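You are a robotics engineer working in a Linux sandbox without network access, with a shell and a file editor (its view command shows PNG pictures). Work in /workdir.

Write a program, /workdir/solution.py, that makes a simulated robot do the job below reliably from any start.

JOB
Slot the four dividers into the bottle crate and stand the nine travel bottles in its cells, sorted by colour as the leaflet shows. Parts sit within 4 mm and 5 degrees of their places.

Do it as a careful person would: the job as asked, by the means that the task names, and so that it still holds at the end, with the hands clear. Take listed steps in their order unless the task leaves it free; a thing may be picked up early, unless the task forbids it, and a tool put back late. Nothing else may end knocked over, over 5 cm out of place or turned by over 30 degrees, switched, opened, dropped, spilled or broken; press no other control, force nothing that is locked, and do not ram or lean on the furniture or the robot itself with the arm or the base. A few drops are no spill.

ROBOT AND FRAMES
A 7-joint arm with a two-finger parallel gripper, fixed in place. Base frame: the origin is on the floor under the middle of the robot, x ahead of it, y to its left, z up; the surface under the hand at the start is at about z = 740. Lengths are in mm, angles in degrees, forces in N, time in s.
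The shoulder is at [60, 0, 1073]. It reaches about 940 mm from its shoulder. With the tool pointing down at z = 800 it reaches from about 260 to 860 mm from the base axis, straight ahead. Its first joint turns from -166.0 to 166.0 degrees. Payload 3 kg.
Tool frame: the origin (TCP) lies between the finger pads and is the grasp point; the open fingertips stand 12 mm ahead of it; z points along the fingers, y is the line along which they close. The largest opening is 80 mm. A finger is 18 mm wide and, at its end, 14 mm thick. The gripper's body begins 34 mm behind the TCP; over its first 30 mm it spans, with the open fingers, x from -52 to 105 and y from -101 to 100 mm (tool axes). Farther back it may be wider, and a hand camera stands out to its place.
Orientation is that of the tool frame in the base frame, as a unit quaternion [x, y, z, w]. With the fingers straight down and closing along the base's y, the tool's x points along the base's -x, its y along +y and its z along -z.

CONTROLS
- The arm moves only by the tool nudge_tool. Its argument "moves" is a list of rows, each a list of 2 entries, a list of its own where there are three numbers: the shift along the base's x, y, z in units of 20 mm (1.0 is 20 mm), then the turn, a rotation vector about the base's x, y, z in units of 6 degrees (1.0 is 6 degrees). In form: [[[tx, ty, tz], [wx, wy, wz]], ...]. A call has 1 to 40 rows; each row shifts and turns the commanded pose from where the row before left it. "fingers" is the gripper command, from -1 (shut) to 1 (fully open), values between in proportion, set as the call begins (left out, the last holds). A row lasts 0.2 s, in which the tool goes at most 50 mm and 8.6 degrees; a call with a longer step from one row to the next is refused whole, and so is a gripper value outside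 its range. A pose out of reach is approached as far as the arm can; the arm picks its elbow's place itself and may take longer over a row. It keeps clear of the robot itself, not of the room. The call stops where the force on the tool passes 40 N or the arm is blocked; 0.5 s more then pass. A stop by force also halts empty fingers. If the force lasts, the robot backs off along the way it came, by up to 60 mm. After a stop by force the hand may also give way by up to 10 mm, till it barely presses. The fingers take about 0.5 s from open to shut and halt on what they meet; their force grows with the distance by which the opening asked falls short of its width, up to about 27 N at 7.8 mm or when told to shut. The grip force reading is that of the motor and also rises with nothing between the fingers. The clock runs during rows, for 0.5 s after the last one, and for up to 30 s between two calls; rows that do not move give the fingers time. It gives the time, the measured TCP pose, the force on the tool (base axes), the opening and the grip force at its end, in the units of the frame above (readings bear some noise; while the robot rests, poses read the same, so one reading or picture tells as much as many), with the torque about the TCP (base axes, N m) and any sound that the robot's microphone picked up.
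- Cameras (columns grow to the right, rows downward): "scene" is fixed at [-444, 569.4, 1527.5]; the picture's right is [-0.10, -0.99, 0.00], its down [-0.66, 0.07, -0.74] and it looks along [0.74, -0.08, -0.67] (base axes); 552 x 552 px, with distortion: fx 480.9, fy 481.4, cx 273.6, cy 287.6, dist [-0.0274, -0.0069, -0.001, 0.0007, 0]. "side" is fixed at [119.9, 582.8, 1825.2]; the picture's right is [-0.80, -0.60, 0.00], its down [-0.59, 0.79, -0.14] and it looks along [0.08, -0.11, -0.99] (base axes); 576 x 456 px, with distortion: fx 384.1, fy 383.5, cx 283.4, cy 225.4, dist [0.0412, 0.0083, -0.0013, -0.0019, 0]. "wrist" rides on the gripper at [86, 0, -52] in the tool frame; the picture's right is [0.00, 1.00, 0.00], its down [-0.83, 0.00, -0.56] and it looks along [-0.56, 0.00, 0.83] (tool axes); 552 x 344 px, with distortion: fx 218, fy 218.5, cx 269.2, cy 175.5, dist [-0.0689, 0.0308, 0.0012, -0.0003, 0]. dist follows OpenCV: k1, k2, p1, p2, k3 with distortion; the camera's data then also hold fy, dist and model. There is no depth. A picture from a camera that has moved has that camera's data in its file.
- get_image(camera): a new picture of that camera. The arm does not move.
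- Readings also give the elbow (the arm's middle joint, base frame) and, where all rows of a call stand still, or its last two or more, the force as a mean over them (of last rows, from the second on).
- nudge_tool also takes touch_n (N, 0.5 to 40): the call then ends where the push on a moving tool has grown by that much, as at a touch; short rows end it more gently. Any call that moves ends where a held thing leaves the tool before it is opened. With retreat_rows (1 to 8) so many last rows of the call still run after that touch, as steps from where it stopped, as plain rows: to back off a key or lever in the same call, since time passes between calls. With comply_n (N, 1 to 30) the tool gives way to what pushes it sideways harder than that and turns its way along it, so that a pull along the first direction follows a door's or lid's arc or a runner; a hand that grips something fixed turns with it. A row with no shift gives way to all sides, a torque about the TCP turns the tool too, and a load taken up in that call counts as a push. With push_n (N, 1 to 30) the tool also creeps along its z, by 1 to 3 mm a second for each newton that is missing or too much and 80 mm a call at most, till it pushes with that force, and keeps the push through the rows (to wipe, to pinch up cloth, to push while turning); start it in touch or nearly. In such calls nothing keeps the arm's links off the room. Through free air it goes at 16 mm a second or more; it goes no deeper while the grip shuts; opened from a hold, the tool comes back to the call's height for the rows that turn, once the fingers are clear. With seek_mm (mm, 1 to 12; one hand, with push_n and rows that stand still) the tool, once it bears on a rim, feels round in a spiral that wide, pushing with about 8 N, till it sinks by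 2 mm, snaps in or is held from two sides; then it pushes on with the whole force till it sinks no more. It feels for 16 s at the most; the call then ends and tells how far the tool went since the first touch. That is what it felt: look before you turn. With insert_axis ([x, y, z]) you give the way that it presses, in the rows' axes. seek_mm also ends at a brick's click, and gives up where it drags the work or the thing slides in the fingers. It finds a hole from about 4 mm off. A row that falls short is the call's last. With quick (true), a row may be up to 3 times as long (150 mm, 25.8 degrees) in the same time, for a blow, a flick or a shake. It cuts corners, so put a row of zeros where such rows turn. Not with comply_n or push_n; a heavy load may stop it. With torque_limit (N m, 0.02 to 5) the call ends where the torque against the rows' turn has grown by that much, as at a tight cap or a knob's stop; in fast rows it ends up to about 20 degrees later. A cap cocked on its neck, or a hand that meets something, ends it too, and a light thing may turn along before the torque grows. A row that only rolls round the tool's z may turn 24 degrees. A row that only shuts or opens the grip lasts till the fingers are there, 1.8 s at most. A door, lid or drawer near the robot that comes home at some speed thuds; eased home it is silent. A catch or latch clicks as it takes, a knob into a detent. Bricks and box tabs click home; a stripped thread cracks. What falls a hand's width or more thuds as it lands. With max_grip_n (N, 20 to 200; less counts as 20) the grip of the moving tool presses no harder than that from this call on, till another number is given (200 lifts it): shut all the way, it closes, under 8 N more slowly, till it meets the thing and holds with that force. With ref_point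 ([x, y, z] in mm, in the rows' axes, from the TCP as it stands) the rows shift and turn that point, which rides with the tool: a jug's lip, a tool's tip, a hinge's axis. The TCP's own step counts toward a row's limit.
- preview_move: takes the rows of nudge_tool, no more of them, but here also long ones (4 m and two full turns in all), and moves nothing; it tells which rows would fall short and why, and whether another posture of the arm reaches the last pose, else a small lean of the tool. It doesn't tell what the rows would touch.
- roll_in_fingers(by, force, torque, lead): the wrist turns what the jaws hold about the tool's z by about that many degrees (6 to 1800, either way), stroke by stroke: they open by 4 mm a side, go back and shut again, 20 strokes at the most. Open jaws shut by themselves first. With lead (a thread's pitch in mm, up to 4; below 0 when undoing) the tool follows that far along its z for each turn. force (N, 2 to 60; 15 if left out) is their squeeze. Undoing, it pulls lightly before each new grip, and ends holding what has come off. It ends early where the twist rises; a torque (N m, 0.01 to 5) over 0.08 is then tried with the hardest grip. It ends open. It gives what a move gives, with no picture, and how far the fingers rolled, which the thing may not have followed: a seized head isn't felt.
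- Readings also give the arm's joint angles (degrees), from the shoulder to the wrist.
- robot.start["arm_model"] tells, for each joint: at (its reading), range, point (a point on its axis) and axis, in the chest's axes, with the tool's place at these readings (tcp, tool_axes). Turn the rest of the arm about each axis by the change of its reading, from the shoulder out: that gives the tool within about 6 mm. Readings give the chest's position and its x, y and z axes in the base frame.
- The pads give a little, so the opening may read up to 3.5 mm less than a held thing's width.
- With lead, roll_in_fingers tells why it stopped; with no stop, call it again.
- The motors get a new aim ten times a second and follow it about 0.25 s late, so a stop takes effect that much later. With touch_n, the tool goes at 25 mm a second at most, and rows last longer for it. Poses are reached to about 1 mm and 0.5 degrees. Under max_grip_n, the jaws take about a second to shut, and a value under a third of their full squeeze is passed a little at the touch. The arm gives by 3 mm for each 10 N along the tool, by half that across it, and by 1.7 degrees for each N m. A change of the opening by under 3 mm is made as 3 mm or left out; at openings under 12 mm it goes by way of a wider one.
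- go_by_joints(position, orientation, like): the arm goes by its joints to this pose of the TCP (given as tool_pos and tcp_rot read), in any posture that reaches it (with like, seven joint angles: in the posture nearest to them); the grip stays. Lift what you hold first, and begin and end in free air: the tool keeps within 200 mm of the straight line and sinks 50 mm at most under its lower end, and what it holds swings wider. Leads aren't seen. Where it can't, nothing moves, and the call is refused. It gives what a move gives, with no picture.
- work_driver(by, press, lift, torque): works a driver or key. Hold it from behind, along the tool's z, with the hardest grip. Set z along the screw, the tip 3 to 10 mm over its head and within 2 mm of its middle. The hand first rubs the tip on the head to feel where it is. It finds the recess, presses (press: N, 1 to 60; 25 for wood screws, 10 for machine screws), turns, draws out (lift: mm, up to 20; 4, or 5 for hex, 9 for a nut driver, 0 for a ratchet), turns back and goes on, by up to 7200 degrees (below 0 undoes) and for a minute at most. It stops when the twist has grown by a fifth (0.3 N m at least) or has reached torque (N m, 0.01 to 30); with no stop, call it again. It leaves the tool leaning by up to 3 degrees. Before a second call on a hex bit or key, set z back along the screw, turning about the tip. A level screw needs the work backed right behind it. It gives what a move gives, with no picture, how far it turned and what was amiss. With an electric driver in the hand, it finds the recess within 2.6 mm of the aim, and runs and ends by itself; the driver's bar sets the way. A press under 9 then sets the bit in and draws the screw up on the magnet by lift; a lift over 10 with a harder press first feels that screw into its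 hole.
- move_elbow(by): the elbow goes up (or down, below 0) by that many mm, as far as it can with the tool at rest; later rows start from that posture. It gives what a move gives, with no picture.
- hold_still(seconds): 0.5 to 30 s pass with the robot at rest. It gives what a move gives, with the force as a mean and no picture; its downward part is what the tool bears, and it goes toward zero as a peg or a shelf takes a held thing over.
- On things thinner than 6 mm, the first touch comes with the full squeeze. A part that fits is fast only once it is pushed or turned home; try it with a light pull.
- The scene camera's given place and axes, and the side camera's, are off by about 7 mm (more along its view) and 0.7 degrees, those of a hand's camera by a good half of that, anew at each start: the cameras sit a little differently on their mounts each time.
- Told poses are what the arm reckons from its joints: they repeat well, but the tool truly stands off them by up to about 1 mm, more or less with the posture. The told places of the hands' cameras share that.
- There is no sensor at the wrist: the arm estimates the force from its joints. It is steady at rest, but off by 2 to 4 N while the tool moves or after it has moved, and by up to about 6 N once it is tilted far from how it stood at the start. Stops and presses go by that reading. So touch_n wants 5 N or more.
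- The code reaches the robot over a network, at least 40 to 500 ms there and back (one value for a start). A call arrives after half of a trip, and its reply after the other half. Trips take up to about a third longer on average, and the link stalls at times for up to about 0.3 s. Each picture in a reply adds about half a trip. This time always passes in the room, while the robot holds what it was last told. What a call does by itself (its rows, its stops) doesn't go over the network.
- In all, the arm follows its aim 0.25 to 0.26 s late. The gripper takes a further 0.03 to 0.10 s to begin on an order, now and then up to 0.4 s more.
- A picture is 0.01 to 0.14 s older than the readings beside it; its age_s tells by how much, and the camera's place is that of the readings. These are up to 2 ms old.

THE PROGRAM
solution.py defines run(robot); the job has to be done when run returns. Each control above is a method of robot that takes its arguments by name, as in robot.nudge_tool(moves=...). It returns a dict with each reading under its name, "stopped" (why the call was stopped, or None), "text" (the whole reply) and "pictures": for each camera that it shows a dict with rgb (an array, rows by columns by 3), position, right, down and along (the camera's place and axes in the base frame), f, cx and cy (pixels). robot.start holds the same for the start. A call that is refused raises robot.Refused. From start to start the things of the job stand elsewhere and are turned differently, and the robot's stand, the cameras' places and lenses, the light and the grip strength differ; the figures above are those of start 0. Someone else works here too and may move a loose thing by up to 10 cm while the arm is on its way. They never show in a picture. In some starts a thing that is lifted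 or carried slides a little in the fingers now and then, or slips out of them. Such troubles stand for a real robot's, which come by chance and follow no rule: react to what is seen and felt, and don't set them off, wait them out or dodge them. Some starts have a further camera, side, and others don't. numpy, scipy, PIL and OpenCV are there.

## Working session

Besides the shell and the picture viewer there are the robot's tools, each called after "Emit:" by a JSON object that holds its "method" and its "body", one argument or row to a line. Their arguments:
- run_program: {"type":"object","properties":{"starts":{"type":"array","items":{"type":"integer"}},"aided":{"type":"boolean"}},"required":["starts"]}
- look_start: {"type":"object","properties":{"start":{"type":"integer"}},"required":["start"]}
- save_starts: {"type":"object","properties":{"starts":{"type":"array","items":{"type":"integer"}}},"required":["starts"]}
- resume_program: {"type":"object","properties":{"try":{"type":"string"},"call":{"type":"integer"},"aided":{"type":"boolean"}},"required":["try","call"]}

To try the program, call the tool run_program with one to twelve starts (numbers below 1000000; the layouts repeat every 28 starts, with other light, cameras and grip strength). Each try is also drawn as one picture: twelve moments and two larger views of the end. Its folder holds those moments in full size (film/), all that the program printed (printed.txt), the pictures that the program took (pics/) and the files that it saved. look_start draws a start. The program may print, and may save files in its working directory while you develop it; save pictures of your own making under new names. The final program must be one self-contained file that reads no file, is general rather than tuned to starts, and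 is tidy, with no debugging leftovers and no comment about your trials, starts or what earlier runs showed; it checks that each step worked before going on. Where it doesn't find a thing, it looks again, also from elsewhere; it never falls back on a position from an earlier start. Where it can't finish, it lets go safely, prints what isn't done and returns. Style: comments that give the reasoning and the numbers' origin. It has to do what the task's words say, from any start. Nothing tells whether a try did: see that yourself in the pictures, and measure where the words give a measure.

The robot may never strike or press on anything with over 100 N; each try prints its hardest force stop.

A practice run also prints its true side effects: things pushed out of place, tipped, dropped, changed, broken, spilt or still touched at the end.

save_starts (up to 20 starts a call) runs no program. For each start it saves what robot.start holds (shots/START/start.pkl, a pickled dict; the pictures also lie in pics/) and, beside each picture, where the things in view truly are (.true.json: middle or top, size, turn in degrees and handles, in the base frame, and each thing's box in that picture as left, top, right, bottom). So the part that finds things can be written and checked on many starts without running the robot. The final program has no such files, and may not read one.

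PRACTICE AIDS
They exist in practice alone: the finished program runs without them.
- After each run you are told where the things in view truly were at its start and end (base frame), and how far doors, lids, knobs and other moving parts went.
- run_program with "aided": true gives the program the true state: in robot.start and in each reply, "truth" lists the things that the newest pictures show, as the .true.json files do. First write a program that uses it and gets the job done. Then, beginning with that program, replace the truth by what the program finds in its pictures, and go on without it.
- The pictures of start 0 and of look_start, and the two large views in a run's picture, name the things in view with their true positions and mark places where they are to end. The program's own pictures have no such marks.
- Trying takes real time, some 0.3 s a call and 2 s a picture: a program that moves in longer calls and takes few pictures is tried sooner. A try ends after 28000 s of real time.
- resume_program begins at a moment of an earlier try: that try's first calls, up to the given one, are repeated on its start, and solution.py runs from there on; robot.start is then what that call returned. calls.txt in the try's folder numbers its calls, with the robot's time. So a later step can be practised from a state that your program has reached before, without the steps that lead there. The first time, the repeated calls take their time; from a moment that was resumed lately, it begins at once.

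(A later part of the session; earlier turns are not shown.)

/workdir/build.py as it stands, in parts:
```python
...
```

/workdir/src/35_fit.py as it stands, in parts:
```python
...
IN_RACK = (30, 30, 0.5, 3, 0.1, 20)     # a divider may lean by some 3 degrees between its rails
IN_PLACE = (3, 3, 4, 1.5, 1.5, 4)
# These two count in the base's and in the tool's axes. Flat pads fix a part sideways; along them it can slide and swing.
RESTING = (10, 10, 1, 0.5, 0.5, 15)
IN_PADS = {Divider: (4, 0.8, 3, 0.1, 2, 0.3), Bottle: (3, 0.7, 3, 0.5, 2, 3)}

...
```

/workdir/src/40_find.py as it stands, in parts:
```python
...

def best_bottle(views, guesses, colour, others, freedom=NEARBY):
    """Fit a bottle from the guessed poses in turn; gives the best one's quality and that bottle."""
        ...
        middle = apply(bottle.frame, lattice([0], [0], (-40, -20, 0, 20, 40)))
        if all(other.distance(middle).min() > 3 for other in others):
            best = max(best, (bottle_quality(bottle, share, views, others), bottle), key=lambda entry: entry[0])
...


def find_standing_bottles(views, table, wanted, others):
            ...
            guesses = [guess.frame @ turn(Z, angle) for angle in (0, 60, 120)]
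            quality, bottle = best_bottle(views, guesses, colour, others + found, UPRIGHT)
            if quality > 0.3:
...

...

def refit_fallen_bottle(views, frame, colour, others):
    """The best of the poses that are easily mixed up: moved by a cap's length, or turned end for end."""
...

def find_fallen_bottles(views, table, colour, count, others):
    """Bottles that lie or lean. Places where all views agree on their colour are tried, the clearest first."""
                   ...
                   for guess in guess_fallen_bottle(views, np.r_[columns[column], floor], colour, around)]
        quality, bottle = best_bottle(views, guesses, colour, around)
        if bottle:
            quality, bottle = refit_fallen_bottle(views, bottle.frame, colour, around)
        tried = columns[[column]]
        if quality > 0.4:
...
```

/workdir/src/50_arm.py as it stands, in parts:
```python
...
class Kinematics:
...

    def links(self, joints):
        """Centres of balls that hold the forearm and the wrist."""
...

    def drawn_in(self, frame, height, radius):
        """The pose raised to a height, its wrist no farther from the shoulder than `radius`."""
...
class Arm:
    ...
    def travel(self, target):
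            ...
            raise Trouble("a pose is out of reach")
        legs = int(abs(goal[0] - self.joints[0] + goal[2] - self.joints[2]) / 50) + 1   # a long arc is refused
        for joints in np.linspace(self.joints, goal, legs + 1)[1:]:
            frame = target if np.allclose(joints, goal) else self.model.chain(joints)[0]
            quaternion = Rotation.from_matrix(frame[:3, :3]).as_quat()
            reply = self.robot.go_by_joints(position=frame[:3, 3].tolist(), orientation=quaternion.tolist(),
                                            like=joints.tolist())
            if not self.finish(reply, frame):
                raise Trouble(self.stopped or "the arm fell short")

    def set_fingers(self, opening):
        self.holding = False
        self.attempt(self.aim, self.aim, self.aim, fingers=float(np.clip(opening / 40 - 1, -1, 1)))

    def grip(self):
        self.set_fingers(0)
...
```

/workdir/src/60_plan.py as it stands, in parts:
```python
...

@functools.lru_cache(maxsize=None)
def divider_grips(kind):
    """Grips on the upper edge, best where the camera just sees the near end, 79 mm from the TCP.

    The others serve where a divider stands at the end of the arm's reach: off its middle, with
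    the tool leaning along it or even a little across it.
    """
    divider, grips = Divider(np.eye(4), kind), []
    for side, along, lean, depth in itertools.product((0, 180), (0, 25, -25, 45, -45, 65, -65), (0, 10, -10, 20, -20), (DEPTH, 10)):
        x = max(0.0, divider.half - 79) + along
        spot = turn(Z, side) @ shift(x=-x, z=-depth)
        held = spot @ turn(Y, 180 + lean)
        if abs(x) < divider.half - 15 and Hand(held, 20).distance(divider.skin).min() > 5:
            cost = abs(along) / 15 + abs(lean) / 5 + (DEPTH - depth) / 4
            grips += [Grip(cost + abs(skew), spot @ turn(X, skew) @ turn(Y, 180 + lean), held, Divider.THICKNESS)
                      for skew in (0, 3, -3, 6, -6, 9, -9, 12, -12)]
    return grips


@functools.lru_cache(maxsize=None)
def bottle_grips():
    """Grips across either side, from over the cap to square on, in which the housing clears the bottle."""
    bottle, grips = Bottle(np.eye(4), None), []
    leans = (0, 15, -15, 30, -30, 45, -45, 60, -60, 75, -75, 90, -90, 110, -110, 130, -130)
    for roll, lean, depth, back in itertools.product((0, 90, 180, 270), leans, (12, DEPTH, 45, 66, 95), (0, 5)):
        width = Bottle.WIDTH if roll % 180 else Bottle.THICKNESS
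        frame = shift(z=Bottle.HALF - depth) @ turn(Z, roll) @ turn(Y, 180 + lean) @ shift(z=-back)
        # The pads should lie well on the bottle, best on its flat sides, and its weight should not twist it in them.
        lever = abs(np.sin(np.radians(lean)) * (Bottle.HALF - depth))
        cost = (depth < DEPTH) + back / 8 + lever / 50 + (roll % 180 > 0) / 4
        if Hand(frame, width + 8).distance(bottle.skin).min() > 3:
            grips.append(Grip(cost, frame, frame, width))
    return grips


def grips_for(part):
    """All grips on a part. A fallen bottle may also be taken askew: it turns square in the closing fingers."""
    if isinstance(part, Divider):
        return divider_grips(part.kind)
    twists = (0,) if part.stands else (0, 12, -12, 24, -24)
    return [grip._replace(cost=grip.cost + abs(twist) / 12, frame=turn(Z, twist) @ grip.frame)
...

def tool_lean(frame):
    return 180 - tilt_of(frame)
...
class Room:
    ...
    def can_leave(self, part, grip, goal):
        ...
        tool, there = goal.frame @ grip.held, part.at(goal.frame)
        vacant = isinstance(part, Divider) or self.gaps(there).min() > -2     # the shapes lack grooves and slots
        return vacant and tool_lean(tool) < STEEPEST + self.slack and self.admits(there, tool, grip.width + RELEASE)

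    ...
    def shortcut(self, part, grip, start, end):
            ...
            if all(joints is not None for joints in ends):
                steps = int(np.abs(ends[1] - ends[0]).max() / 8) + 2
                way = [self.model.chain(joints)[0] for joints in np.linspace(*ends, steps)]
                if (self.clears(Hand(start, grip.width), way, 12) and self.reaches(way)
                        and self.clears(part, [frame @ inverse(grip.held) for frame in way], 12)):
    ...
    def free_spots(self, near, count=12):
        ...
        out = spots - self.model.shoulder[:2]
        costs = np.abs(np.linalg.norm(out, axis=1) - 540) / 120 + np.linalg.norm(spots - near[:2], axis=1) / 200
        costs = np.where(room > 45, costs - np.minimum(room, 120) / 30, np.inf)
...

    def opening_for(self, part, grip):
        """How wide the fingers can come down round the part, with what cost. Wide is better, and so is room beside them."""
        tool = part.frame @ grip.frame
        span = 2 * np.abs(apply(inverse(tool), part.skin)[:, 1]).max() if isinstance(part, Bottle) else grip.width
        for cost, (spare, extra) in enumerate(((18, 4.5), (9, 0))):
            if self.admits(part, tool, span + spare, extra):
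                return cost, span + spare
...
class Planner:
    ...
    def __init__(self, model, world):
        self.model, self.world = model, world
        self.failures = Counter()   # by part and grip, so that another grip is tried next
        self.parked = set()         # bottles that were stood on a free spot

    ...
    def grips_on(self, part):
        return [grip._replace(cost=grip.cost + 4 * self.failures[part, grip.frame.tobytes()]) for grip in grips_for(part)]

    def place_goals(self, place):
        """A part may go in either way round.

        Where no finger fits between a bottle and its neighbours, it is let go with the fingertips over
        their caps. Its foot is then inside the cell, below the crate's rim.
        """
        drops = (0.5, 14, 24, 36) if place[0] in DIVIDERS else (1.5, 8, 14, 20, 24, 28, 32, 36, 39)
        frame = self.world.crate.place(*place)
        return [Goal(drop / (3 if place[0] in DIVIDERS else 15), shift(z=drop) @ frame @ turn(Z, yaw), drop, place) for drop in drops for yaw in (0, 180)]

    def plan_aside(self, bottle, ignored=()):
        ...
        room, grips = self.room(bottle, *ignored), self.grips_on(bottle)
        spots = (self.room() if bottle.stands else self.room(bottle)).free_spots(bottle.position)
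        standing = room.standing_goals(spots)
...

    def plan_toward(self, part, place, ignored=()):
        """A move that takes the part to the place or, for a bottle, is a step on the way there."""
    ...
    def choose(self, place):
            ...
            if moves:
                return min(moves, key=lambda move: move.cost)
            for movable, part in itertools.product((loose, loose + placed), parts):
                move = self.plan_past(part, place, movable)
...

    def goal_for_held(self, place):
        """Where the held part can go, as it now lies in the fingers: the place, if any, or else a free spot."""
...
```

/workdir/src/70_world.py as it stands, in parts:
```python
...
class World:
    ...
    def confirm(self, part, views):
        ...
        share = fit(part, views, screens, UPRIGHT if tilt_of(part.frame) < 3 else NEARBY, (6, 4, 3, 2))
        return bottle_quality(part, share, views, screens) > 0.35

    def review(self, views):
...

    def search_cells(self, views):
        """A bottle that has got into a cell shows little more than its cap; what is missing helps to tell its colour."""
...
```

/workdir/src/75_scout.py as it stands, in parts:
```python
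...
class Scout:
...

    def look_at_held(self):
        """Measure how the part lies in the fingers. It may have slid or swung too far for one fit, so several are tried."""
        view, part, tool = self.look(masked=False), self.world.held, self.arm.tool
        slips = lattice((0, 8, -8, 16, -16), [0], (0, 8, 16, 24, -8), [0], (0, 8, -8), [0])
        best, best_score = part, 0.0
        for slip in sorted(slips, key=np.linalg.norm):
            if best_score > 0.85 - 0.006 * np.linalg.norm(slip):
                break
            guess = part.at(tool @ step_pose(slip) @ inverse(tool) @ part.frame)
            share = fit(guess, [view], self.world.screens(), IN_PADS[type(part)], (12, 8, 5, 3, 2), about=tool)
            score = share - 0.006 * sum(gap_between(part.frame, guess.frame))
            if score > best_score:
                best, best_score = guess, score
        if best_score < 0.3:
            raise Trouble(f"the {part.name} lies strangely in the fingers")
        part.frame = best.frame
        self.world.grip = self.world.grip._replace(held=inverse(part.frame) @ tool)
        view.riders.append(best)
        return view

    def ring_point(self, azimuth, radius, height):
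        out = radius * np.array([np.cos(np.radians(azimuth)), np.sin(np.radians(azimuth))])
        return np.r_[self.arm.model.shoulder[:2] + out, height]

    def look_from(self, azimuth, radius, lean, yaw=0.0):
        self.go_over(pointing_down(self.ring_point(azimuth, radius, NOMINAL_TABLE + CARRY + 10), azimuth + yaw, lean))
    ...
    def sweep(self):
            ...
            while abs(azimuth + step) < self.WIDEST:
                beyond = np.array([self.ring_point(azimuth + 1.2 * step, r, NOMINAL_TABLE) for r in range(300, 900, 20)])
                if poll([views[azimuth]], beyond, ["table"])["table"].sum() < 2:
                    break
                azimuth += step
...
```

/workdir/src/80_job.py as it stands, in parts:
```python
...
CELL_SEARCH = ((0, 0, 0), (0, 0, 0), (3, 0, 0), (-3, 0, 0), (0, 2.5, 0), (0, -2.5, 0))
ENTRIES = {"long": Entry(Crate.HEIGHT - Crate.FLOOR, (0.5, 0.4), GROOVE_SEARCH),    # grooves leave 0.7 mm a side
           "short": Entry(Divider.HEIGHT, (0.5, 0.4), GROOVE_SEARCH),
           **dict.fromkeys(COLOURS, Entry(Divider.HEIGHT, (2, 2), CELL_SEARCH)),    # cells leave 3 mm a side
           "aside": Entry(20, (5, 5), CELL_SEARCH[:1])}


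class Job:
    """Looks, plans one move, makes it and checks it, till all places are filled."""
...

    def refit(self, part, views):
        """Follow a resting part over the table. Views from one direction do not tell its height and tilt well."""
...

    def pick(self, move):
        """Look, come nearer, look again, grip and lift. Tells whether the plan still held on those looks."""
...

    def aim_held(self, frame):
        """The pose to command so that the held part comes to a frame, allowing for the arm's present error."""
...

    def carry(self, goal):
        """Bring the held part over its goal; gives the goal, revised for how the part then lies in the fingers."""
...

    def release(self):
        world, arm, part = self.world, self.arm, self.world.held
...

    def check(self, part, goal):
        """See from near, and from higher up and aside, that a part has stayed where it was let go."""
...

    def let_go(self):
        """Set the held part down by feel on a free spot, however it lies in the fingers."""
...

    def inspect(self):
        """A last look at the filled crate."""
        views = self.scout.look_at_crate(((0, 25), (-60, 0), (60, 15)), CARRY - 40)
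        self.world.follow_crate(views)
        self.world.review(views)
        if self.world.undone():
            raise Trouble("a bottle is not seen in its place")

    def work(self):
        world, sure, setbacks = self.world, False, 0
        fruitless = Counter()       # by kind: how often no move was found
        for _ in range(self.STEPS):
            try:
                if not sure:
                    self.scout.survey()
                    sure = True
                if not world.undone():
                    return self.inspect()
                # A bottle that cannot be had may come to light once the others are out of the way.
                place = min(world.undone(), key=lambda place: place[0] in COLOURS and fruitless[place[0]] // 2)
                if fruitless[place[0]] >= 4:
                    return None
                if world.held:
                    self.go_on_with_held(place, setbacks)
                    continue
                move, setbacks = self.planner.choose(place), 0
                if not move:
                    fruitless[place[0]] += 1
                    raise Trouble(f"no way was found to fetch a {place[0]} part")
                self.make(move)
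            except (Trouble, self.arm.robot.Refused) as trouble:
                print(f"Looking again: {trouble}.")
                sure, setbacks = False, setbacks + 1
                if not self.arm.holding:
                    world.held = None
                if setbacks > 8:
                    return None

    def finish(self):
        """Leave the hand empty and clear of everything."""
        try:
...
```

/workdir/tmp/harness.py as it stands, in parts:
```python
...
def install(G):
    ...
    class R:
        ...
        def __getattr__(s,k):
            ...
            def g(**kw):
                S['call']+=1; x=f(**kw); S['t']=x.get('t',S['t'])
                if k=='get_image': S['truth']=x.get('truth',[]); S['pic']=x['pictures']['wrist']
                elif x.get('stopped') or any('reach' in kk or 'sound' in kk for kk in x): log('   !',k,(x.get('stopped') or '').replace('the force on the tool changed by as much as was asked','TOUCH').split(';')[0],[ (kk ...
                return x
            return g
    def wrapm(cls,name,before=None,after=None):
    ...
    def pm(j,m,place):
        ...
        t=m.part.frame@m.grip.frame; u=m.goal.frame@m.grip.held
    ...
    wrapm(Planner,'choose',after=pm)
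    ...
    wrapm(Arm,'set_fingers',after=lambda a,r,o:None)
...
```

```bash
cd /workdir/tmp; cat > q5.py <<'E'
from rw import *
for run,js in (('011_start1',(58,139,146,153,161,170,189)),('012_start25',(110,158,164,347,354,360,391))):
    for j in js:
        a,b=(pickle.load(open(R(run,k),'rb')) for k in (j-1,j)); ta,tb=a['tool'],b['tool']; Rt=upright(0,0,0,heading(ta[:3,1])-90)[:3,:3]
        h=mk(*a['held']); t1,t2=truth_part(a,h.kind,h.position),truth_part(b,h.kind,h.position)
        st=step_between(ta,tb)
        print(run,j,'tool d',st[:3]@Rt,st[3:]@Rt,'truth d',(np.array(t2['centre'])-t1['centre'])@Rt,'tilt',t1['tilt'],round(tilt_of(h.frame),1),'radial',(unit(ta[:3,3]*[1,1,0])@Rt)[:2])
E
python3 q5.py; ls ../runs/011_start1/pics | head -4; python3 -c "
import json;print(json.load(open('/workdir/runs/011_start1/pics/'+sorted(__import__('os').listdir('/workdir/runs/011_start1/pics'))[8])))" | cut -c1-600
```

```text
011_start1 58 tool d [  0.17  -1.13 -15.1 ] [ 0.    0.   -0.47] truth d [  0.   0. -78.] tilt 1 0.0 radial [-0.17  0.99]
011_start1 139 tool d [ -0.92   0.35 -14.6 ] [-0.35 -0.23  0.51] truth d [  2.83   0.   -77.  ] tilt 1 0.1 radial [0.99 0.15]
011_start1 146 tool d [  0.21  -0.64 -14.1 ] [0.23 0.34 0.05] truth d [  0.01   1.41 -77.  ] tilt 1 0.1 radial [-0.03  1.  ]
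011_start1 153 tool d [-3.11 -0.26 20.9 ] [ 0.5  -0.91 -0.46] truth d [  2.13   0.69 -77.  ] tilt 1 0.2 radial [-0.03  1.  ]
011_start1 161 tool d [ -1.76  -0.24 -11.7 ] [ 0.22 -2.02 -0.51] truth d [ -1.41  -0.02 -74.  ] tilt 3 0.1 radial [0.06 1.  ]
011_start1 170 tool d [ -1.27   0.57 -14.1 ] [-0.34 -0.39 -0.  ] truth d [  1.41  -0.01 -76.  ] tilt 1 0.1 radial [0.09 1.  ]
011_start1 189 tool d [-0.35  0.08 22.7 ] [-0.13 -1.27 -0.98] truth d [ -2.14  -0.64 -76.  ] tilt 2 0.2 radial [0.11 0.99]
012_start25 110 tool d [ -1.08   0.46 -14.4 ] [-0.13 -0.56  0.51] truth d [  1.41   0.05 -76.  ] tilt 0 0.2 radial [ 0.32 -0.95]
012_start25 158 tool d [  0.57  -0.28 -13.7 ] [0.28 1.11 0.47] truth d [  0.   0. -76.] tilt 1 0.2 radial [-0.19  0.98]
012_start25 164 tool d [  2.54  -0.99 -15.6 ] [ 0.05  1.39 -0.5 ] truth d [ -2.12  -0.7  -76.  ] tilt 1 0.2 radial [-0.22  0.98]
012_start25 347 tool d [  1.07  -0.33 -14.8 ] [ 0.72  0.06 -0.  ] truth d [ -0.72   0.69 -77.  ] tilt 1 0.6 radial [-0.12  0.99]
012_start25 354 tool d [ -2.32  -2.21 -13.9 ] [0.38 0.28 0.01] truth d [  1.42  -1.4  -77.  ] tilt 2 0.4 radial [-0.12  0.99]
012_start25 360 tool d [ -2.83  -0.29 -14.3 ] [ 0.94 -1.01  0.53] truth d [  3.53   0.71 -77.  ] tilt 2 0.5 radial [0.99 0.1 ]
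012_start25 391 tool d [-2.58  0.74 25.1 ] [-0.38 -0.29  0.46] truth d [  0.   0. -75.] tilt 1 0.5 radial [ 0.25 -0.97]
000_scene.json
000_scene.png
000_side.json
000_side.png
{'position': [231.3, 220.8, 1142.5], 'right': [-0.7866, 0.6175, -0.0026], 'down': [0.5829, 0.7437, 0.3275], 'along': [0.2041, 0.2561, -0.9448], 'f': 218.0, 'cx': 269.2, 'cy': 175.5, 'fy': 218.5, 'dist': [-0.0689, 0.0308, 0.0012, -0.0003, 0], 'model': 'radial', 'age_s': 0.118}
```

```bash
cd /workdir; cat > tmp/ed.py <<'E'
def sub(p,a,b):
    p='/workdir/src/'+p; s=open(p).read(); assert s.count(a)==1,(p,s.count(a),a); open(p,'w').write(s.replace(a,b))
def between(p,a,b,new):
    p='/workdir/src/'+p; s=open(p).read(); i=s.index(a); j=s.index(b,i) if b else len(s); open(p,'w').write(s[:i]+new+s[j:])
E
cd tmp; python3 - <<'E'
from ed import *
# sweep
sub('75_scout.py','''                beyond = np.array([self.ring_point(azimuth + 1.2 * step, r, NOMINAL_TABLE) for r in range(300, 900, 20)])
                if poll([views[azimuth]], beyond, ["table"])["table"].sum() < 2:
''','''                wedge = lattice(azimuth + step * np.linspace(1, 2.2, 8), range(300, 900, 20), [NOMINAL_TABLE])
                if poll([views[azimuth]], np.array([self.ring_point(*at) for at in wedge]), ["table"])["table"].mean() < 0.06:
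''')
# in-hand
sub('35_fit.py','''IN_PADS = {Divider: (4, 0.8, 3, 0.1, 2, 0.3), Bottle: (3, 0.7, 3, 0.5, 2, 3)}''',
'''GRIPPED = {Divider: (1.5, 0.8, 0.3, 0.1, 0.2, 0.3), Bottle: (1.5, 0.7, 0.3, 0.2, 0.2, 3)}
SLID = {Divider: (4, 0.8, 3, 0.1, 2, 0.3), Bottle: (3, 0.7, 3, 0.5, 1, 3)}''')
sub('35_fit.py','# These two count','# These count')
between('75_scout.py','    def look_at_held','    def ring_point','''    def look_at_held(self):
        """Measure how the part lies in the fingers.

        Its height and tilt there are known better from the grip than a picture tells, so it is only
        taken to have slid or swung where that fits clearly better.
        """
        view, part, tool = self.look(masked=False), self.world.held, self.arm.tool
        screens, best = self.world.screens(), part.at(part.frame)
        best_score = fit(best, [view], screens, GRIPPED[type(part)], (8, 5, 3, 2), about=tool)
        for slip in sorted(lattice((0, 8, -8, 16, -16), [0], (0, 8, 16, 24, -8), [0], (0, 8, -8), [0]), key=np.linalg.norm):
            if best_score > 0.82 - 0.005 * np.linalg.norm(slip):
                break
            guess = part.at(tool @ step_pose(slip) @ inverse(tool) @ part.frame)
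            share = fit(guess, [view], screens, SLID[type(part)], (12, 8, 5, 3, 2), about=tool)
            score = share - 0.1 - 0.004 * sum(gap_between(part.frame, guess.frame))
            if score > best_score:
                best, best_score = guess, score
        if best_score < 0.3:
            raise Trouble(f"the {part.name} lies strangely in the fingers")
        part.frame = best.frame
        self.world.grip = self.world.grip._replace(held=inverse(part.frame) @ tool)
        view.riders.append(best)
        return view

''')
# travel fallback
between('50_arm.py','        legs = int(abs','    def set_fingers','''        legs = int(abs(goal[0] - self.joints[0] + goal[2] - self.joints[2]) / 50) + 1   # a long arc is refused
        for joints in np.linspace(self.joints, goal, legs + 1)[1:]:
            frame = target if np.allclose(joints, goal) else self.model.chain(joints)[0]
            quaternion = Rotation.from_matrix(frame[:3, :3]).as_quat()
            try:
                reply = self.robot.go_by_joints(position=frame[:3, 3].tolist(), orientation=quaternion.tolist(),
                                                like=joints.tolist())
            except self.robot.Refused:
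                self.move(*self.model.arc(self.joints, joints)[1:-1], frame)
                continue
            if not self.finish(reply, frame):
                raise Trouble(self.stopped or "the arm fell short")

''')
sub('50_arm.py','''    def links(self, joints):''','''    def arc(self, start, end):
        """The tool's poses as the joints turn evenly from one set of angles to another."""
        return [self.chain(joints)[0] for joints in np.linspace(start, end, int(np.abs(end - start).max() / 8) + 2)]

    def links(self, joints):''')
sub('60_plan.py','''                steps = int(np.abs(ends[1] - ends[0]).max() / 8) + 2
                way = [self.model.chain(joints)[0] for joints in np.linspace(*ends, steps)]
''','''                way = self.model.arc(*ends)
''')
# diagonal grips
between('60_plan.py','@functools.lru_cache(maxsize=None)\ndef bottle_grips','def tool_lean','''@functools.lru_cache(maxsize=None)
def bottle_grips():
    """Grips across either side, from over the cap to square on, in which the housing clears the bottle.

    No finger fits between two bottles in the crate, but one does in the gap that four of them leave at
    their corners. So there are grips across the corners too, which friction keeps from turning.
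    """
    bottle, grips = Bottle(np.eye(4), None), []
    leans = (0, 15, -15, 30, -30, 45, -45, 60, -60, 75, -75, 90, -90, 110, -110, 130, -130)
    square = lattice((0, 90, 180, 270), leans, (12, DEPTH, 45, 66, 95), (0, 5))
    diagonal = lattice((59, 121, 239, 301), (0, 8, -8), (12, DEPTH), [0])
    for roll, lean, depth, back in np.vstack([square, diagonal]):
        frame = shift(z=Bottle.HALF - depth) @ turn(Z, roll) @ turn(Y, 180 + lean) @ shift(z=-back)
        width = np.ptp(bottle.parts[0].corners @ frame[:3, 1])
        # The pads should lie well on the bottle, best on its flat sides, and its weight should not twist it in them.
        lever = abs(np.sin(np.radians(lean)) * (Bottle.HALF - depth))
        cost = (depth < DEPTH) + back / 8 + lever / 50 + (roll % 180 > 0) / 4 + 1.5 * (roll % 90 > 0)
        if Hand(frame, width + 8).distance(bottle.skin).min() > 3:
            grips.append(Grip(cost, frame, frame, width))
    return grips


def grips_for(part):
    """All grips on a part. A fallen bottle may also be taken askew: it turns square in the closing fingers."""
    if isinstance(part, Divider):
        return divider_grips(part.kind)
    if part.stands:
        return bottle_grips()
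    return [grip._replace(cost=grip.cost + abs(twist) / 12, frame=turn(Z, twist) @ grip.frame)
            for twist in (0, 12, -12, 24, -24) for grip in bottle_grips() if np.abs(grip.frame[:2, 1]).max() > 0.99]


def presses_for(part):
    """Grips of no width: the shut fingers press on top of a part, to drag it."""
    skin, presses = part.skin, []
    for along, yaw, lean in lattice((0, 30, -30), range(0, 360, 30), (0, 20, -20)):
        spot = apply(part.frame, (0, 0, along))[:2]
        top = skin[np.linalg.norm(skin[:, :2] - spot, axis=1) < 16, 2].max()
        frame = inverse(part.frame) @ pointing_down((*spot, top), yaw, lean) @ shift(z=-15)
        presses.append(Grip(abs(along) / 30, frame, frame, 0.0))
    return presses


''')
sub('60_plan.py','''        vacant = isinstance(part, Divider) or self.gaps(there).min() > -2     # the shapes lack grooves and slots
        return vacant and tool_lean(tool) < STEEPEST + self.slack and self.admits(there, tool, grip.width + RELEASE)''',
'''        if grip.width:
            free = isinstance(part, Divider) or self.gaps(there).min() > -2     # the shapes lack grooves and slots
        else:
            free = self.clears(Hand(tool, 0), [part.frame @ grip.frame, tool], self.margin)
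        return free and tool_lean(tool) < STEEPEST + self.slack and self.admits(there, tool, grip.width + RELEASE)''')
sub('60_plan.py','''    def opening_for(self, part, grip):''','''    def dragging_goals(self, part):
        """Poses to which a part can slide in a straight line."""
        goals, least = [], np.minimum(self.margin, self.gaps(part) - 1.5)
        for distance, direction in lattice((50, 90, 140), heading(part.frame[:3, 2]) + np.arange(0, 360, 30)):
            frame = shift(*(distance * turn(Z, direction)[:3, 0])) @ part.frame
            if self.table.inset(part.at(frame).skin).min() > 10 and self.clears(part, [part.frame, frame], least):
                goals.append(Goal(distance / 100, frame, 0.0))
        return goals

    def opening_for(self, part, grip):''')
sub('60_plan.py','''        tool = part.frame @ grip.frame
        span =''','''        tool = part.frame @ grip.frame
        if not grip.width:
            return (0 if self.admits(part, tool, 0) else np.inf), 0.0
        span =''')
sub('60_plan.py','''        self.failures = Counter()   # by part and grip, so that another grip is tried next
''','''        self.failures = []          # the part's position and the grip in each move that failed, to try another next
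''')
sub('60_plan.py','''        return [grip._replace(cost=grip.cost + 4 * self.failures[part, grip.frame.tobytes()]) for grip in grips_for(part)]
''','''        failed = Counter(frame.tobytes() for position, frame in self.failures if np.linalg.norm(position - part.position) < 20)
        return [grip._replace(cost=grip.cost + 4 * failed[grip.frame.tobytes()]) for grip in grips_for(part)]
''')
sub('60_plan.py','''        """A part may go in either way round.

        Where no finger fits between a bottle and its neighbours, it is let go with the fingertips over
        their caps. Its foot is then inside the cell, below the crate's rim.
        """
        drops = (0.5, 14, 24, 36) if place[0] in DIVIDERS else (1.5, 8, 14, 20, 24, 28, 32, 36, 39)
        frame = self.world.crate.place(*place)
        return [Goal(drop / (3 if place[0] in DIVIDERS else 15), shift(z=drop) @ frame @ turn(Z, yaw), drop, place) for drop in drops for yaw in (0, 180)]
''','''        """A part may go in either way round. Where the fingers cannot follow it all the way, it slides down the rest."""
        frame = self.world.crate.place(*place)
        return [Goal(drop / 8, shift(z=drop) @ frame @ turn(Z, yaw), drop, place)
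                for drop in (0.5, 4, 8, 12, 16, 22, 28, 34, 39) for yaw in (0, 180)]
''')
sub('60_plan.py','''    def plan_toward(self''','''    def plan_drag(self, bottle):
        """Drag a fallen bottle that the hand cannot get round to where it can."""
        room = self.room(bottle)
        return room.plan(bottle, presses_for(bottle), room.dragging_goals(bottle),
                         then=lambda goal: self.plan_aside(bottle.at(goal.frame), [bottle]))

    def plan_toward(self''')
between('60_plan.py','            for movable, part in itertools.product((loose, loose + placed)','    def goal_for_held','''            for move in itertools.chain((self.plan_past(part, place, loose) for part in parts),
                                        (self.plan_drag(part) for part in parts if part in loose and not part.stands),
                                        (self.plan_past(part, place, loose + placed) for part in parts)):
                if move:
                    return move
        return None

''')
sub('60_plan.py','''        spots = (self.room() if bottle.stands else self.room(bottle)).free_spots(bottle.position)''','''        spots = (self.room() if bottle.stands else room).free_spots(bottle.position)''')
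E
grep -n "def plan_aside" -A10 ../src/60_plan.py
```

```text
289:    def plan_aside(self, bottle, ignored=()):
290-        """Stand a bottle on a free spot or, if the tool cannot lean that far for it, lay it down better."""
291-        room, grips = self.room(bottle, *ignored), self.grips_on(bottle)
292-        spots = (self.room() if bottle.stands else room).free_spots(bottle.position)
293-        standing = room.standing_goals(spots)
294-        return room.plan(bottle, grips, standing) or room.plan(
295-            bottle, grips, room.lying_goals(spots),
296-            then=lambda goal: room.plan(bottle.at(goal.frame), bottle_grips(), standing, effort=200))
297-
298-    def plan_drag(self, bottle):
299-        """Drag a fallen bottle that the hand cannot get round to where it can."""
```

```bash
cd /workdir/tmp; python3 - <<'E'
from ed import *
sub('60_plan.py','(self.room() if bottle.stands else room)','(self.room() if bottle.stands else self.room(bottle))')
sub('35_fit.py','IN_PLACE = (3, 3, 4, 1.5, 1.5, 4)\n','IN_PLACE = (3, 3, 4, 1.5, 1.5, 4)\nIN_CELL = (3, 3, 0.3, 0.2, 0.2, 4)\n')
# support
sub('40_find.py','''def best_bottle(views, guesses, colour, others, freedom=NEARBY):''','''def is_borne(bottle, table, others):
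    """Whether a bottle reaches down to the table or a board, or else lies on the crate."""
    skin = bottle.skin
    bearers = [other for other in others if isinstance(other, (Crate, Divider))]
    return (-6 < skin[:, 2].min() - table.height < Board.HEIGHT + 8
            or any(-6 < bearer.distance(skin).min() < 6 for bearer in bearers))


def best_bottle(views, guesses, colour, table, others, freedom=NEARBY):''')
sub('40_find.py','''        if all(other.distance(middle).min() > 3 for other in others):''','''        if is_borne(bottle, table, others) and all(other.distance(middle).min() > 3 for other in others):''')
sub('40_find.py','best_bottle(views, guesses, colour, others + found, UPRIGHT)','best_bottle(views, guesses, colour, table, others + found, UPRIGHT)')
between('40_find.py','def refit_fallen_bottle','def find_fallen_bottles','')
sub('40_find.py','''        quality, bottle = best_bottle(views, guesses, colour, around)
        if bottle:
            quality, bottle = refit_fallen_bottle(views, bottle.frame, colour, around)
''','''        quality, bottle = best_bottle(views, guesses, colour, table, around)
        if bottle:      # poses moved by a cap's length, or turned end for end, are easily mixed up
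            guesses = [bottle.frame @ turn(X, flip) @ shift(z=along) for flip in (0, 180) for along in (0, -20, -10, 20)]
            quality, bottle = best_bottle(views, guesses, colour, table, around)
''')
sub('70_world.py','''        return bottle_quality(part, share, views, screens) > 0.35
''','''        return is_borne(part, self.table, screens) and bottle_quality(part, share, views, screens) > 0.35
''')
sub('70_world.py','''    def search_cells(self''','''    def measure(self, place, views):
        """Where in its cell a placed bottle stands; as the crate is fitted in the same views, their errors cancel."""
        twin = self.placed[place].at(self.crate.place(*place))
        share = fit(twin, views, self.screens(self.placed[place]), IN_CELL, (6, 4, 3, 2))
        return twin.frame if share > 0.5 else self.crate.place(*place)

    def search_cells(self''')
between('80_job.py','ENTRIES =','class Job','''ENTRIES = {"long": Entry(Crate.HEIGHT - Crate.FLOOR, (0.5, 0.4), GROOVE_SEARCH),    # grooves leave 0.7 mm a side
           "short": Entry(Divider.HEIGHT, (0.5, 0.4), GROOVE_SEARCH),
           **dict.fromkeys(COLOURS, Entry(Divider.HEIGHT, (1.5, 1.5), CELL_SEARCH))}    # cells leave 3 mm a side


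''')
between('80_job.py','    STEPS =','    def refit','''    STEPS = 60          # the job takes 13 moves, and up to 4 more for each fallen bottle
    OFF_CENTRE = 2.9    # the job's 4 mm, less twice the error of the measurement

    def __init__(self, robot):
        self.arm, self.world = Arm(robot), World()
        self.planner = Planner(self.arm.model, self.world)
        self.scout = Scout(self.arm, self.world, self.planner)
        self.sure = False           # whether the world is known well enough to plan in it
        self.reseated = Counter()   # by place

''')
between('80_job.py','    def pick(self','    def aim_held','''    def approach(self, move):
        """Look, come nearer, look again and bring the fingers to the part. Tells whether the plan held on those looks."""
        world, arm, scout, part, grip = self.world, self.arm, self.scout, move.part, move.grip
        room, views = self.planner.room(part, tight=True), []
        scout.go_over(room.empty_way(part.frame @ grip.frame)[-1])
        arm.set_fingers(move.opening)
        for stage in (1, 0):
            views.append(scout.look())
            world.watch(views[-1])
            self.refit(part, views)
            way = room.empty_way(part.frame @ grip.frame)
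            if not room.admits(part, way[0], move.opening):
                return False
            scout.way_out = way[stage + 1:]
            # A fingertip may find the ground, or a rack's rail, a little early.
            if not arm.feel(way[stage + 1], way[stage]) and gap_between(arm.tool, way[0])[0] > 6:
                raise Trouble(f"the hand met something on its way to the {part.name}")
        return True

    def drag(self, move):
        arm = self.arm
        if arm.feel(shift(z=-12) @ arm.aim):
            raise Trouble(f"the fingers did not find the {move.part.name}")
        arm.attempt(shift(*(move.goal.frame[:3, 3] - move.part.position)) @ arm.aim, pace=0.15, push_n=arm.TOUCH)
        self.scout.way_out = [shift(z=BACK_OFF) @ arm.aim]
        self.world.remove(move.part)
        self.sure = False

    def pick(self, move):
        world, arm, part, grip = self.world, self.arm, move.part, move.grip
        arm.grip()
        if not (arm.holding and grip.width - 7 < arm.opening < grip.width + 4):
            arm.set_fingers(move.opening)
            raise Trouble(f"the fingers missed the {part.name}")
        # The pads centre the part between them; along them it stays as the tool's real pose has met it.
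        off = inverse(part.frame @ grip.frame) @ arm.tool
        held = grip.held @ shift(x=off[0, 3], z=off[2, 3]) @ turn(Y, rotation_vector(off)[1])
        world.remove(part)
        world.held, world.grip = part, grip._replace(held=held)
        self.planner.parked.discard(part)
        self.scout.way_out = self.planner.room().laden_way(arm.aim)[1:]
        arm.move(shift(z=25) @ arm.aim, pace=0.1)

''')
between('80_job.py','    def carry(self','    def release','''    def set_aside(self, goal):
        """Carry the held part to a free spot, low over the table if there is a way, and set it down by feel."""
        world, arm, scout, part = self.world, self.arm, self.scout, self.world.held
        room, tool = self.planner.room(tight=True), goal.frame @ world.grip.held
        shortcut = scout.way_out and room.shortcut(part, world.grip, shift(z=-25) @ arm.aim, tool)
        if shortcut:
            arm.move(*shortcut, pace=0.6)
        else:
            scout.go_over(room.over(tool))
        scout.way_out = room.laden_way(tool)[1:]
        world.watch(scout.look())
        way = [tool] if shortcut else [scout.way_out[0], tool]
        if not arm.feel(*way) and gap_between(arm.tool, tool)[0] > 30:      # it may have slid down a little
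            raise Trouble(f"the {part.name} met something on its way down")

    def carry(self, goal):
        """Bring the held part over its place; gives the goal, revised for how the part then lies in the fingers."""
        world, scout, part = self.world, self.scout, self.world.held
        scout.go_over(self.planner.room().over(goal.frame @ world.grip.held))
        view = scout.look_at_held()
        world.watch(view)
        if not world.follow_crate([view]):
            world.doubt(world.crate, "the crate")
        room = self.planner.room(tight=True)
        for other in self.planner.place_goals(goal.place):
            if gap_between(other.frame, goal.frame)[1] < 90 and room.can_leave(part, world.grip, other):
                scout.way_out = room.laden_way(other.frame @ world.grip.held)[1:]
                self.arm.move(scout.way_out[-1])
                return other
        raise Trouble(f"the {part.name} has shifted in the fingers")

    def lower(self, goal):
        """Bring the held part down into its place, steering by pictures that show both it and the crate.

        The camera's errors then cancel. Where the part lands on a rim, it is lifted and tried a little to the side.
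        """
        world, arm, part = self.world, self.arm, self.world.held
        entry, in_crate = ENTRIES[part.kind], inverse(world.crate.frame) @ goal.frame
        hover = entry.height + 6 - goal.drop

        def target(height, offset=(0, 0, 0)):
            return shift(z=height) @ world.crate.frame @ in_crate @ upright(*offset[:2], 0, offset[2])

        def look():
            world.follow_crate([self.scout.look_at_held()])     # where bottles hide the crate, it stays as it was seen

        if not arm.feel(*(target(height) @ world.grip.held for height in (90, hover + 12))):
            raise Trouble(f"the {part.name} met something on its way down")
        for offset in entry.search:
            for _ in range(4):
                arm.settle(self.aim_held(target(hover, offset)))
                look()
                off = apply(inverse(target(hover, offset)) @ part.frame, part.foot) - part.foot
                if np.all(np.abs(off[:, :2]) < entry.play):
                    break
            seat = self.aim_held(target(0, offset))
            if arm.feel(seat) or gap_between(arm.tool, seat)[0] < 3:
                return
            look()      # it may have slid down in the fingers, and be home already
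            if part.position[2] < target(3)[2, 3]:
                return
            arm.move(shift(z=target(hover + 4)[2, 3] - part.position[2]) @ arm.aim, pace=0.3)
        raise Trouble(f"the {part.name} did not go down into its place")

''')
between('80_job.py','    def check(self','    def let_go','''    def check_centring(self, places, views):
        """A cell has more play than the job allows: a bottle that stands too far to one side is to be set in again."""
        world = self.world
        for place in places:
            if place[0] in COLOURS and self.reseated[place] < 2:
                part, frame = world.placed[place], world.measure(place, views)
                if gap_between(frame, part.frame)[0] > self.OFF_CENTRE:
                    self.reseated[place] += 1
                    world.remove(part)
                    world.loose.append(part.at(frame))

    def check(self, part, goal):
        """See from near, and from higher up and aside, that a part has stayed where it was let go."""
        world, arm, scout = self.world, self.arm, self.scout
        part.frame = shift(z=-goal.drop) @ goal.frame
        arm.set_fingers(60)
        views, room = [scout.look()], self.planner.room(tight=True)
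        beside = [room.over(scout.way_out[-1] @ shift(y=side)) for side in both(80)]
        scout.way_out += [frame for frame in beside if room.reaches([frame])][:1]
        scout.rise()
        views.append(scout.look())
        if fit(part, views, world.screens(part), IN_PLACE, (10, 6, 4, 3, 2)) < 0.3:
            raise Trouble(f"the {part.name} has not stayed where it was put")
        world.settle(part)
        if goal.place in world.placed:
            world.follow_crate(views)
            self.check_centring([goal.place], views)
        elif goal.place:
            raise Trouble(f"the {part.name} does not sit in its place")
        elif part.stands:
            self.planner.parked.add(part)

    def put(self, goal):
        part = self.world.held
        if goal.place:
            goal = self.carry(goal)
            self.lower(goal)
        else:
            self.set_aside(goal)
        self.release()
        self.check(part, goal)

    def make(self, move):
        self.planner.failures.append((move.part.position, move.grip.frame))
        try:
            if not self.approach(move):
                return
            if not move.grip.width:
                return self.drag(move)
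            self.pick(move)
        except Trouble:
            self.world.remove(move.part)    # it is searched for afresh, as it may have been seen wrongly
            raise
        self.put(move.goal)
        self.planner.failures.pop()

''')
between('80_job.py','    def inspect(self','    def finish','''    def inspect(self):
        """A last look at the filled crate; tells whether all is well."""
        world = self.world
        views = self.scout.look_at_crate(((0, 25), (-60, 0), (60, 15)), CARRY - 40)
        world.follow_crate(views)
        world.review(views)
        if world.undone():
            raise Trouble("a bottle is not seen in its place")
        self.check_centring(PLACES, views)
        return not world.undone()

    def work(self):
        world, setbacks = self.world, 0
        fruitless = Counter()       # by kind: how often no move was found
        for _ in range(self.STEPS):
            try:
                if not self.sure:
                    self.scout.survey()
                    self.sure = True
                if not world.undone() and self.inspect():
                    return
                # A bottle that cannot be had may come to light once the others are out of the way.
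                place = min(world.undone(), key=lambda place: place[0] in COLOURS and fruitless[place[0]] // 2)
                if fruitless[place[0]] >= 4:
                    return
                if world.held:
                    self.go_on_with_held(place, setbacks)
                    continue
                move, setbacks = self.planner.choose(place), 0
                if not move:
                    fruitless[place[0]] += 1
                    raise Trouble(f"no way was found to fetch a {place[0]} part")
                self.make(move)
            except (Trouble, self.arm.robot.Refused) as trouble:
                print(f"Looking again: {trouble}.")
                self.sure, setbacks = False, setbacks + 1
                if not self.arm.holding:
                    world.held = None
                if setbacks > 8:
                    return

''')
E
python3 - <<'E'
p='/workdir/tmp/harness.py'; s=open(p).read()
s=s.replace("""                S['call']+=1; x=f(**kw); S['t']=x.get('t',S['t'])
""","""                S['call']+=1
                try: x=f(**kw)
                except s.r.Refused as e: log('   ! refused',k,str(e)[:80],{a:np.round(b,2) for a,b in kw.items() if a!='moves'},S.get('joints')); raise
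                S['t']=x.get('t',S['t']); S['joints']=x.get('joint angles')
""")
s=s.replace("""'w',m.grip.width,""","""'w %d'%m.grip.width,""").replace("""'tilt %d'%G['tilt_of'](m.goal.frame))""","""'tilt %d'%G['tilt_of'](m.goal.frame),'d%d'%m.goal.drop)""")
s=s.replace("""    run0=G['run']""","""    def am(w,r,place,views):
        F=w.crate.place(*place); T=[t for t in S['truth'] if 'travel' in t['name']]; C=[t for t in S['truth'] if 'crate' in t['name']]; e=''
        if T and C:
            t=min(T,key=lambda t:np.linalg.norm(F[:3,3]-t['centre'])); Fc=G['upright'](*C[0]['centre'],C[0]['yaw']+(0 if abs(G['wrap'](C[0]['yaw']-G['heading'](F[:3,0])))<90 else 180))
            p=G['apply'](G['inverse'](Fc),t['centre']); e='true(%.1f,%.1f) yaw %.1f'%(G['wrap'](p[0],61),G['wrap'](p[1],40),G['wrap'](t['yaw']-C[0]['yaw'],180))
        d=G['inverse'](F)@r; log('   CELL',place,'(%.1f,%.1f) yaw %.1f'%(d[0,3],d[1,3],G['heading'](d[:3,0])),e)
    wrapm(World,'measure',after=am)
    run0=G['run']""")
open(p,'w').write(s)
p='/workdir/tmp/psim.py'; s=open(p).read()
s=s.replace("drop=m.goal.place and m.goal.frame[2,3]-w.crate.place(*m.goal.place)[2,3]","drop=m.goal.drop").replace("sc='' if m.goal.place else","sc='' if m.goal.place or not m.grip.width else")
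s=s.replace("def sim(run,verbose=True):","def sim(run,verbose=True):\n    run,_,k=run.partition(':')").replace("w,d=world_of(R(run,n))","w,d=world_of(R(run,int(k) if k else n))")
open(p,'w').write(s)
E
cd ..; python3 build.py dev; cd tmp; (timeout 500 python3 psim.py 012_start12 010_start0 & timeout 500 python3 psim.py 012_start25:142 010_start2; wait)
```

```text
2071 lines
012_start12 l1[c0.1 w3/21 z-22 l0/0] l-1[c0.1 w3/21 z-22 l0/0] s1[c0.1 w3/21 z-22 l0/0] s-1[c0.1 w3/21 z-22 l0/0] p1[c0.1 w30/48 z44 l0/0] p-1[c1.4 w52/70 z49 l15/14] p0[c3.6 w52/70 z58 l30/29] t1[c0.1 w30/48 z44 l0/0] t-1[c0.1 w30/48 z44 l0/0] t0[c7.0 w52/70 z58 l30/29 d28] o1[c0.1 w30/48 z44 l0/0] o-1[c0.6 w30/48 z44 l15/14] o0[c5.6 w52/70 z44 l15/14 d39 3s]
010_start0 l1[c0.1 w3/21 z-22 l0/0] l-1[c3.9 w3/21 z-22 l9/9] s1[c0.1 w3/21 z-22 l0/0] s-1[c0.1 w3/21 z-22 l0/0] p1[c0.1 w30/48 z44 l0/0] p-1[c0.1 w30/48 z44 l0/0] p0[c2.0 w49/67 z44 l8/7] t1[c0.1 w30/48 z44 l0/0] t-1[c1.1 w30/39 z44 l0/0] t0[c4.0 w49/67 z44 l8/8 d16 4s] o1[c0.1 w30/48 z44 l0/0] o-1[c0.1 w30/48 z44 l0/0] o_[c-2.0 w30/48 z0 l1/0 sc] o*[c1.4 w30/48 z48 l44/45 high] o0[c4.0 w49/67 z44 l8/7 d16 5s]
012_start25 p_[c0.5 w0/0 z0 l0/0 13s] p_[c6.9 w52/59 z54 l0/0 sc 5s] p*[c5.1 w52/61 z58 l44/45 sc] p0[c0.3 w52/70 z44 l0/0] t1[c0.1 w30/48 z44 l0/0] t-1[c0.1 w30/48 z44 l0/0] t_[c-1.6 w52/70 z-28 l1/0 high] t*[c0.9 w52/70 z48 l44/45 sc] t0[c4.0 w49/67 z44 l8/7 d16 5s] o1[c0.1 w30/48 z44 l0/0] o-1[c0.1 w30/47 z44 l0/0] o0[c4.0 w49/67 z44 l8/7 d16 5s]
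010_start2 t_[c-0.9 w30/39 z0 l1/0 sc] t*[c1.7 w30/39 z48 l44/45 high] l1[c0.1 w3/21 z-22 l0/0] l-1[c0.1 w3/21 z-22 l0/0] s1[c0.1 w3/21 z-22 l0/0] s-1[c0.1 w3/21 z-22 l0/0] p1[c0.1 w30/48 z44 l0/0] p-1[c0.1 w30/48 z44 l0/0] p0[c1.8 w52/61 z44 l15/14] t1[c0.1 w30/48 z44 l0/0] t-1[c0.1 w30/48 z44 l0/0] t0[c4.0 w49/67 z44 l7/7 d16 5s] o1[c0.1 w30/48 z44 l0/0] o-1[c0.1 w30/48 z44 l0/0] o0[c4.0 w49/67 z44 l8/7 d16 5s]
```

```bash
cd /workdir/tmp; cat > q6.py <<'E'
from rw import *
cr=Crate(np.eye(4)); B={p:Bottle(cr.place(*p),p[0]) for p in PLACES[4:]}
me=B.pop(('teal',0)); 
def gap(h): return min(min(b.distance(h.skin).min(),h.distance(b.skin).min()) for b in B.values())
dense=np.vstack([apply(b.frame,np.vstack([oblong(np.interp(z,[-66,42.7,58.5,66.2],[.975,.975,.945,.87]),z,96) for z in np.arange(30,66.3,1.5)])) for b in B.values()])
for th in (22,25,28,31,34,37):
    out=[]
    for lean in (0,8,-8):
        fr=shift(z=Bottle.HALF)@turn(Z,90+th)@turn(Y,180+lean); w=np.ptp(me.parts[0].corners@fr[:3,1])
        for d in (6,8,10,12):
            h=Hand(me.frame@shift(z=-d)@fr,w+6); h2=Hand(h.frame,w+2); out.append('%.1f/%.1f'%(gap(h),h2.distance(dense).min()))
        out.append('|')
    print(th,'w%.1f'%w,' '.join(out))
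E
python3 q6.py
```

```text
22 w51.2 -4.1/-2.0 -4.1/-2.0 -4.1/-2.0 -4.1/-2.1 | -5.5/-2.4 -5.5/-2.5 -5.5/-2.8 -5.5/-3.3 | -5.5/-2.4 -5.5/-2.5 -5.5/-2.8 -5.5/-3.3 |
25 w50.7 -2.1/-0.7 -2.1/-0.8 -2.1/-0.8 -2.1/-0.9 | -3.7/-1.7 -3.7/-1.9 -3.7/-1.9 -3.7/-1.9 | -3.7/-1.7 -3.7/-1.9 -3.7/-1.9 -3.7/-1.9 |
28 w50.1 -0.1/0.8 -0.1/0.7 -0.1/0.6 -0.1/0.6 | -1.5/-0.3 -1.5/-0.3 -1.5/-0.5 -1.5/-0.5 | -1.5/-0.3 -1.5/-0.3 -1.5/-0.5 -1.5/-0.5 |
31 w49.3 2.1/2.8 2.1/2.7 2.1/2.6 2.1/2.6 | 0.6/1.3 0.6/1.3 0.6/1.0 0.6/1.1 | 0.6/1.3 0.6/1.3 0.6/1.0 0.6/1.1 |
34 w48.4 3.3/3.9 3.3/3.8 3.3/3.8 3.3/3.8 | 1.9/2.2 1.9/2.1 1.9/2.2 1.7/2.2 | 1.9/2.2 1.9/2.1 1.9/2.2 1.7/2.2 |
37 w47.4 1.6/2.2 1.6/2.1 1.6/2.0 1.6/2.0 | 0.1/0.6 0.1/0.6 0.1/0.7 0.0/0.4 | 0.1/0.6 0.1/0.6 0.1/0.7 0.0/0.4 |
```

```bash
cd /workdir/tmp; python3 - <<'E'
from ed import *
sub('60_plan.py','lattice((59, 121, 239, 301), (0, 8, -8), (12, DEPTH), [0])','lattice(np.add.outer((90, 270), both(33.5)).ravel(), (0, 8, -8, 16, -16), (12, DEPTH), [0])')
sub('60_plan.py','''                return min(moves, key=lambda move: move.cost)
''','''                # Parts at the ends of the reach allow few grips, so they go first, while the crate has room for any.
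                return min(moves, key=lambda move: move.cost - self.model.strain(move.part.position) / 40)
''')
sub('50_arm.py','''    def drawn_in(self''','''    def strain(self, point):
        """How far a point lies off the ring round the shoulder in which the tool can be turned every way."""
        return max(0.0, abs(np.linalg.norm((point - self.shoulder)[:2]) - 550) - 170)

    def drawn_in(self''')
sub('60_plan.py','''costs = np.abs(np.linalg.norm(out, axis=1) - 540) / 120''','''costs = np.abs(np.linalg.norm(out, axis=1) - 550) / 120''')
E
cd ..; python3 build.py dev; cd tmp; (timeout 500 python3 psim.py 012_start12 & timeout 500 python3 psim.py 010_start2; wait)
```

```text
2076 lines
010_start2 t_[c-1.0 w30/39 z0 l1/0 sc] t*[c1.6 w30/39 z48 l44/45 high] l1[c0.1 w3/21 z-22 l0/0] l-1[c0.1 w3/21 z-22 l0/0] s1[c0.1 w3/21 z-22 l0/0] s-1[c0.1 w3/21 z-22 l0/0] p1[c1.2 w30/48 z49 l15/14] p-1[c0.1 w30/48 z44 l0/0] p0[c1.3 w52/61 z44 l0/0] t1[c0.1 w30/48 z44 l0/0] t-1[c0.1 w30/48 z44 l0/0] t0[c2.8 w48/66 z54 l0/0 4s] o1[c0.1 w30/48 z44 l0/0] o-1[c0.1 w30/48 z44 l0/0] o0[c2.8 w48/66 z54 l0/0 3s]
012_start12 l1[c0.1 w3/21 z-22 l0/0] l-1[c0.1 w3/21 z-22 l0/0] s1[c0.1 w3/21 z-22 l0/0] s-1[c0.1 w3/21 z-22 l0/0] p1[c1.4 w52/70 z49 l15/14] p-1[c3.5 w52/61 z48 l30/29] p0[c0.8 w52/70 z44 l15/14] t1[c0.1 w30/48 z44 l0/0] t-1[c0.1 w30/48 z44 l0/0] t0[c7.0 w52/70 z58 l30/29 d28] o1[c0.6 w30/48 z44 l15/14] o-1[c1.6 w30/48 z44 l30/29] o0[c2.8 w48/66 z54 l0/0 3s]
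```

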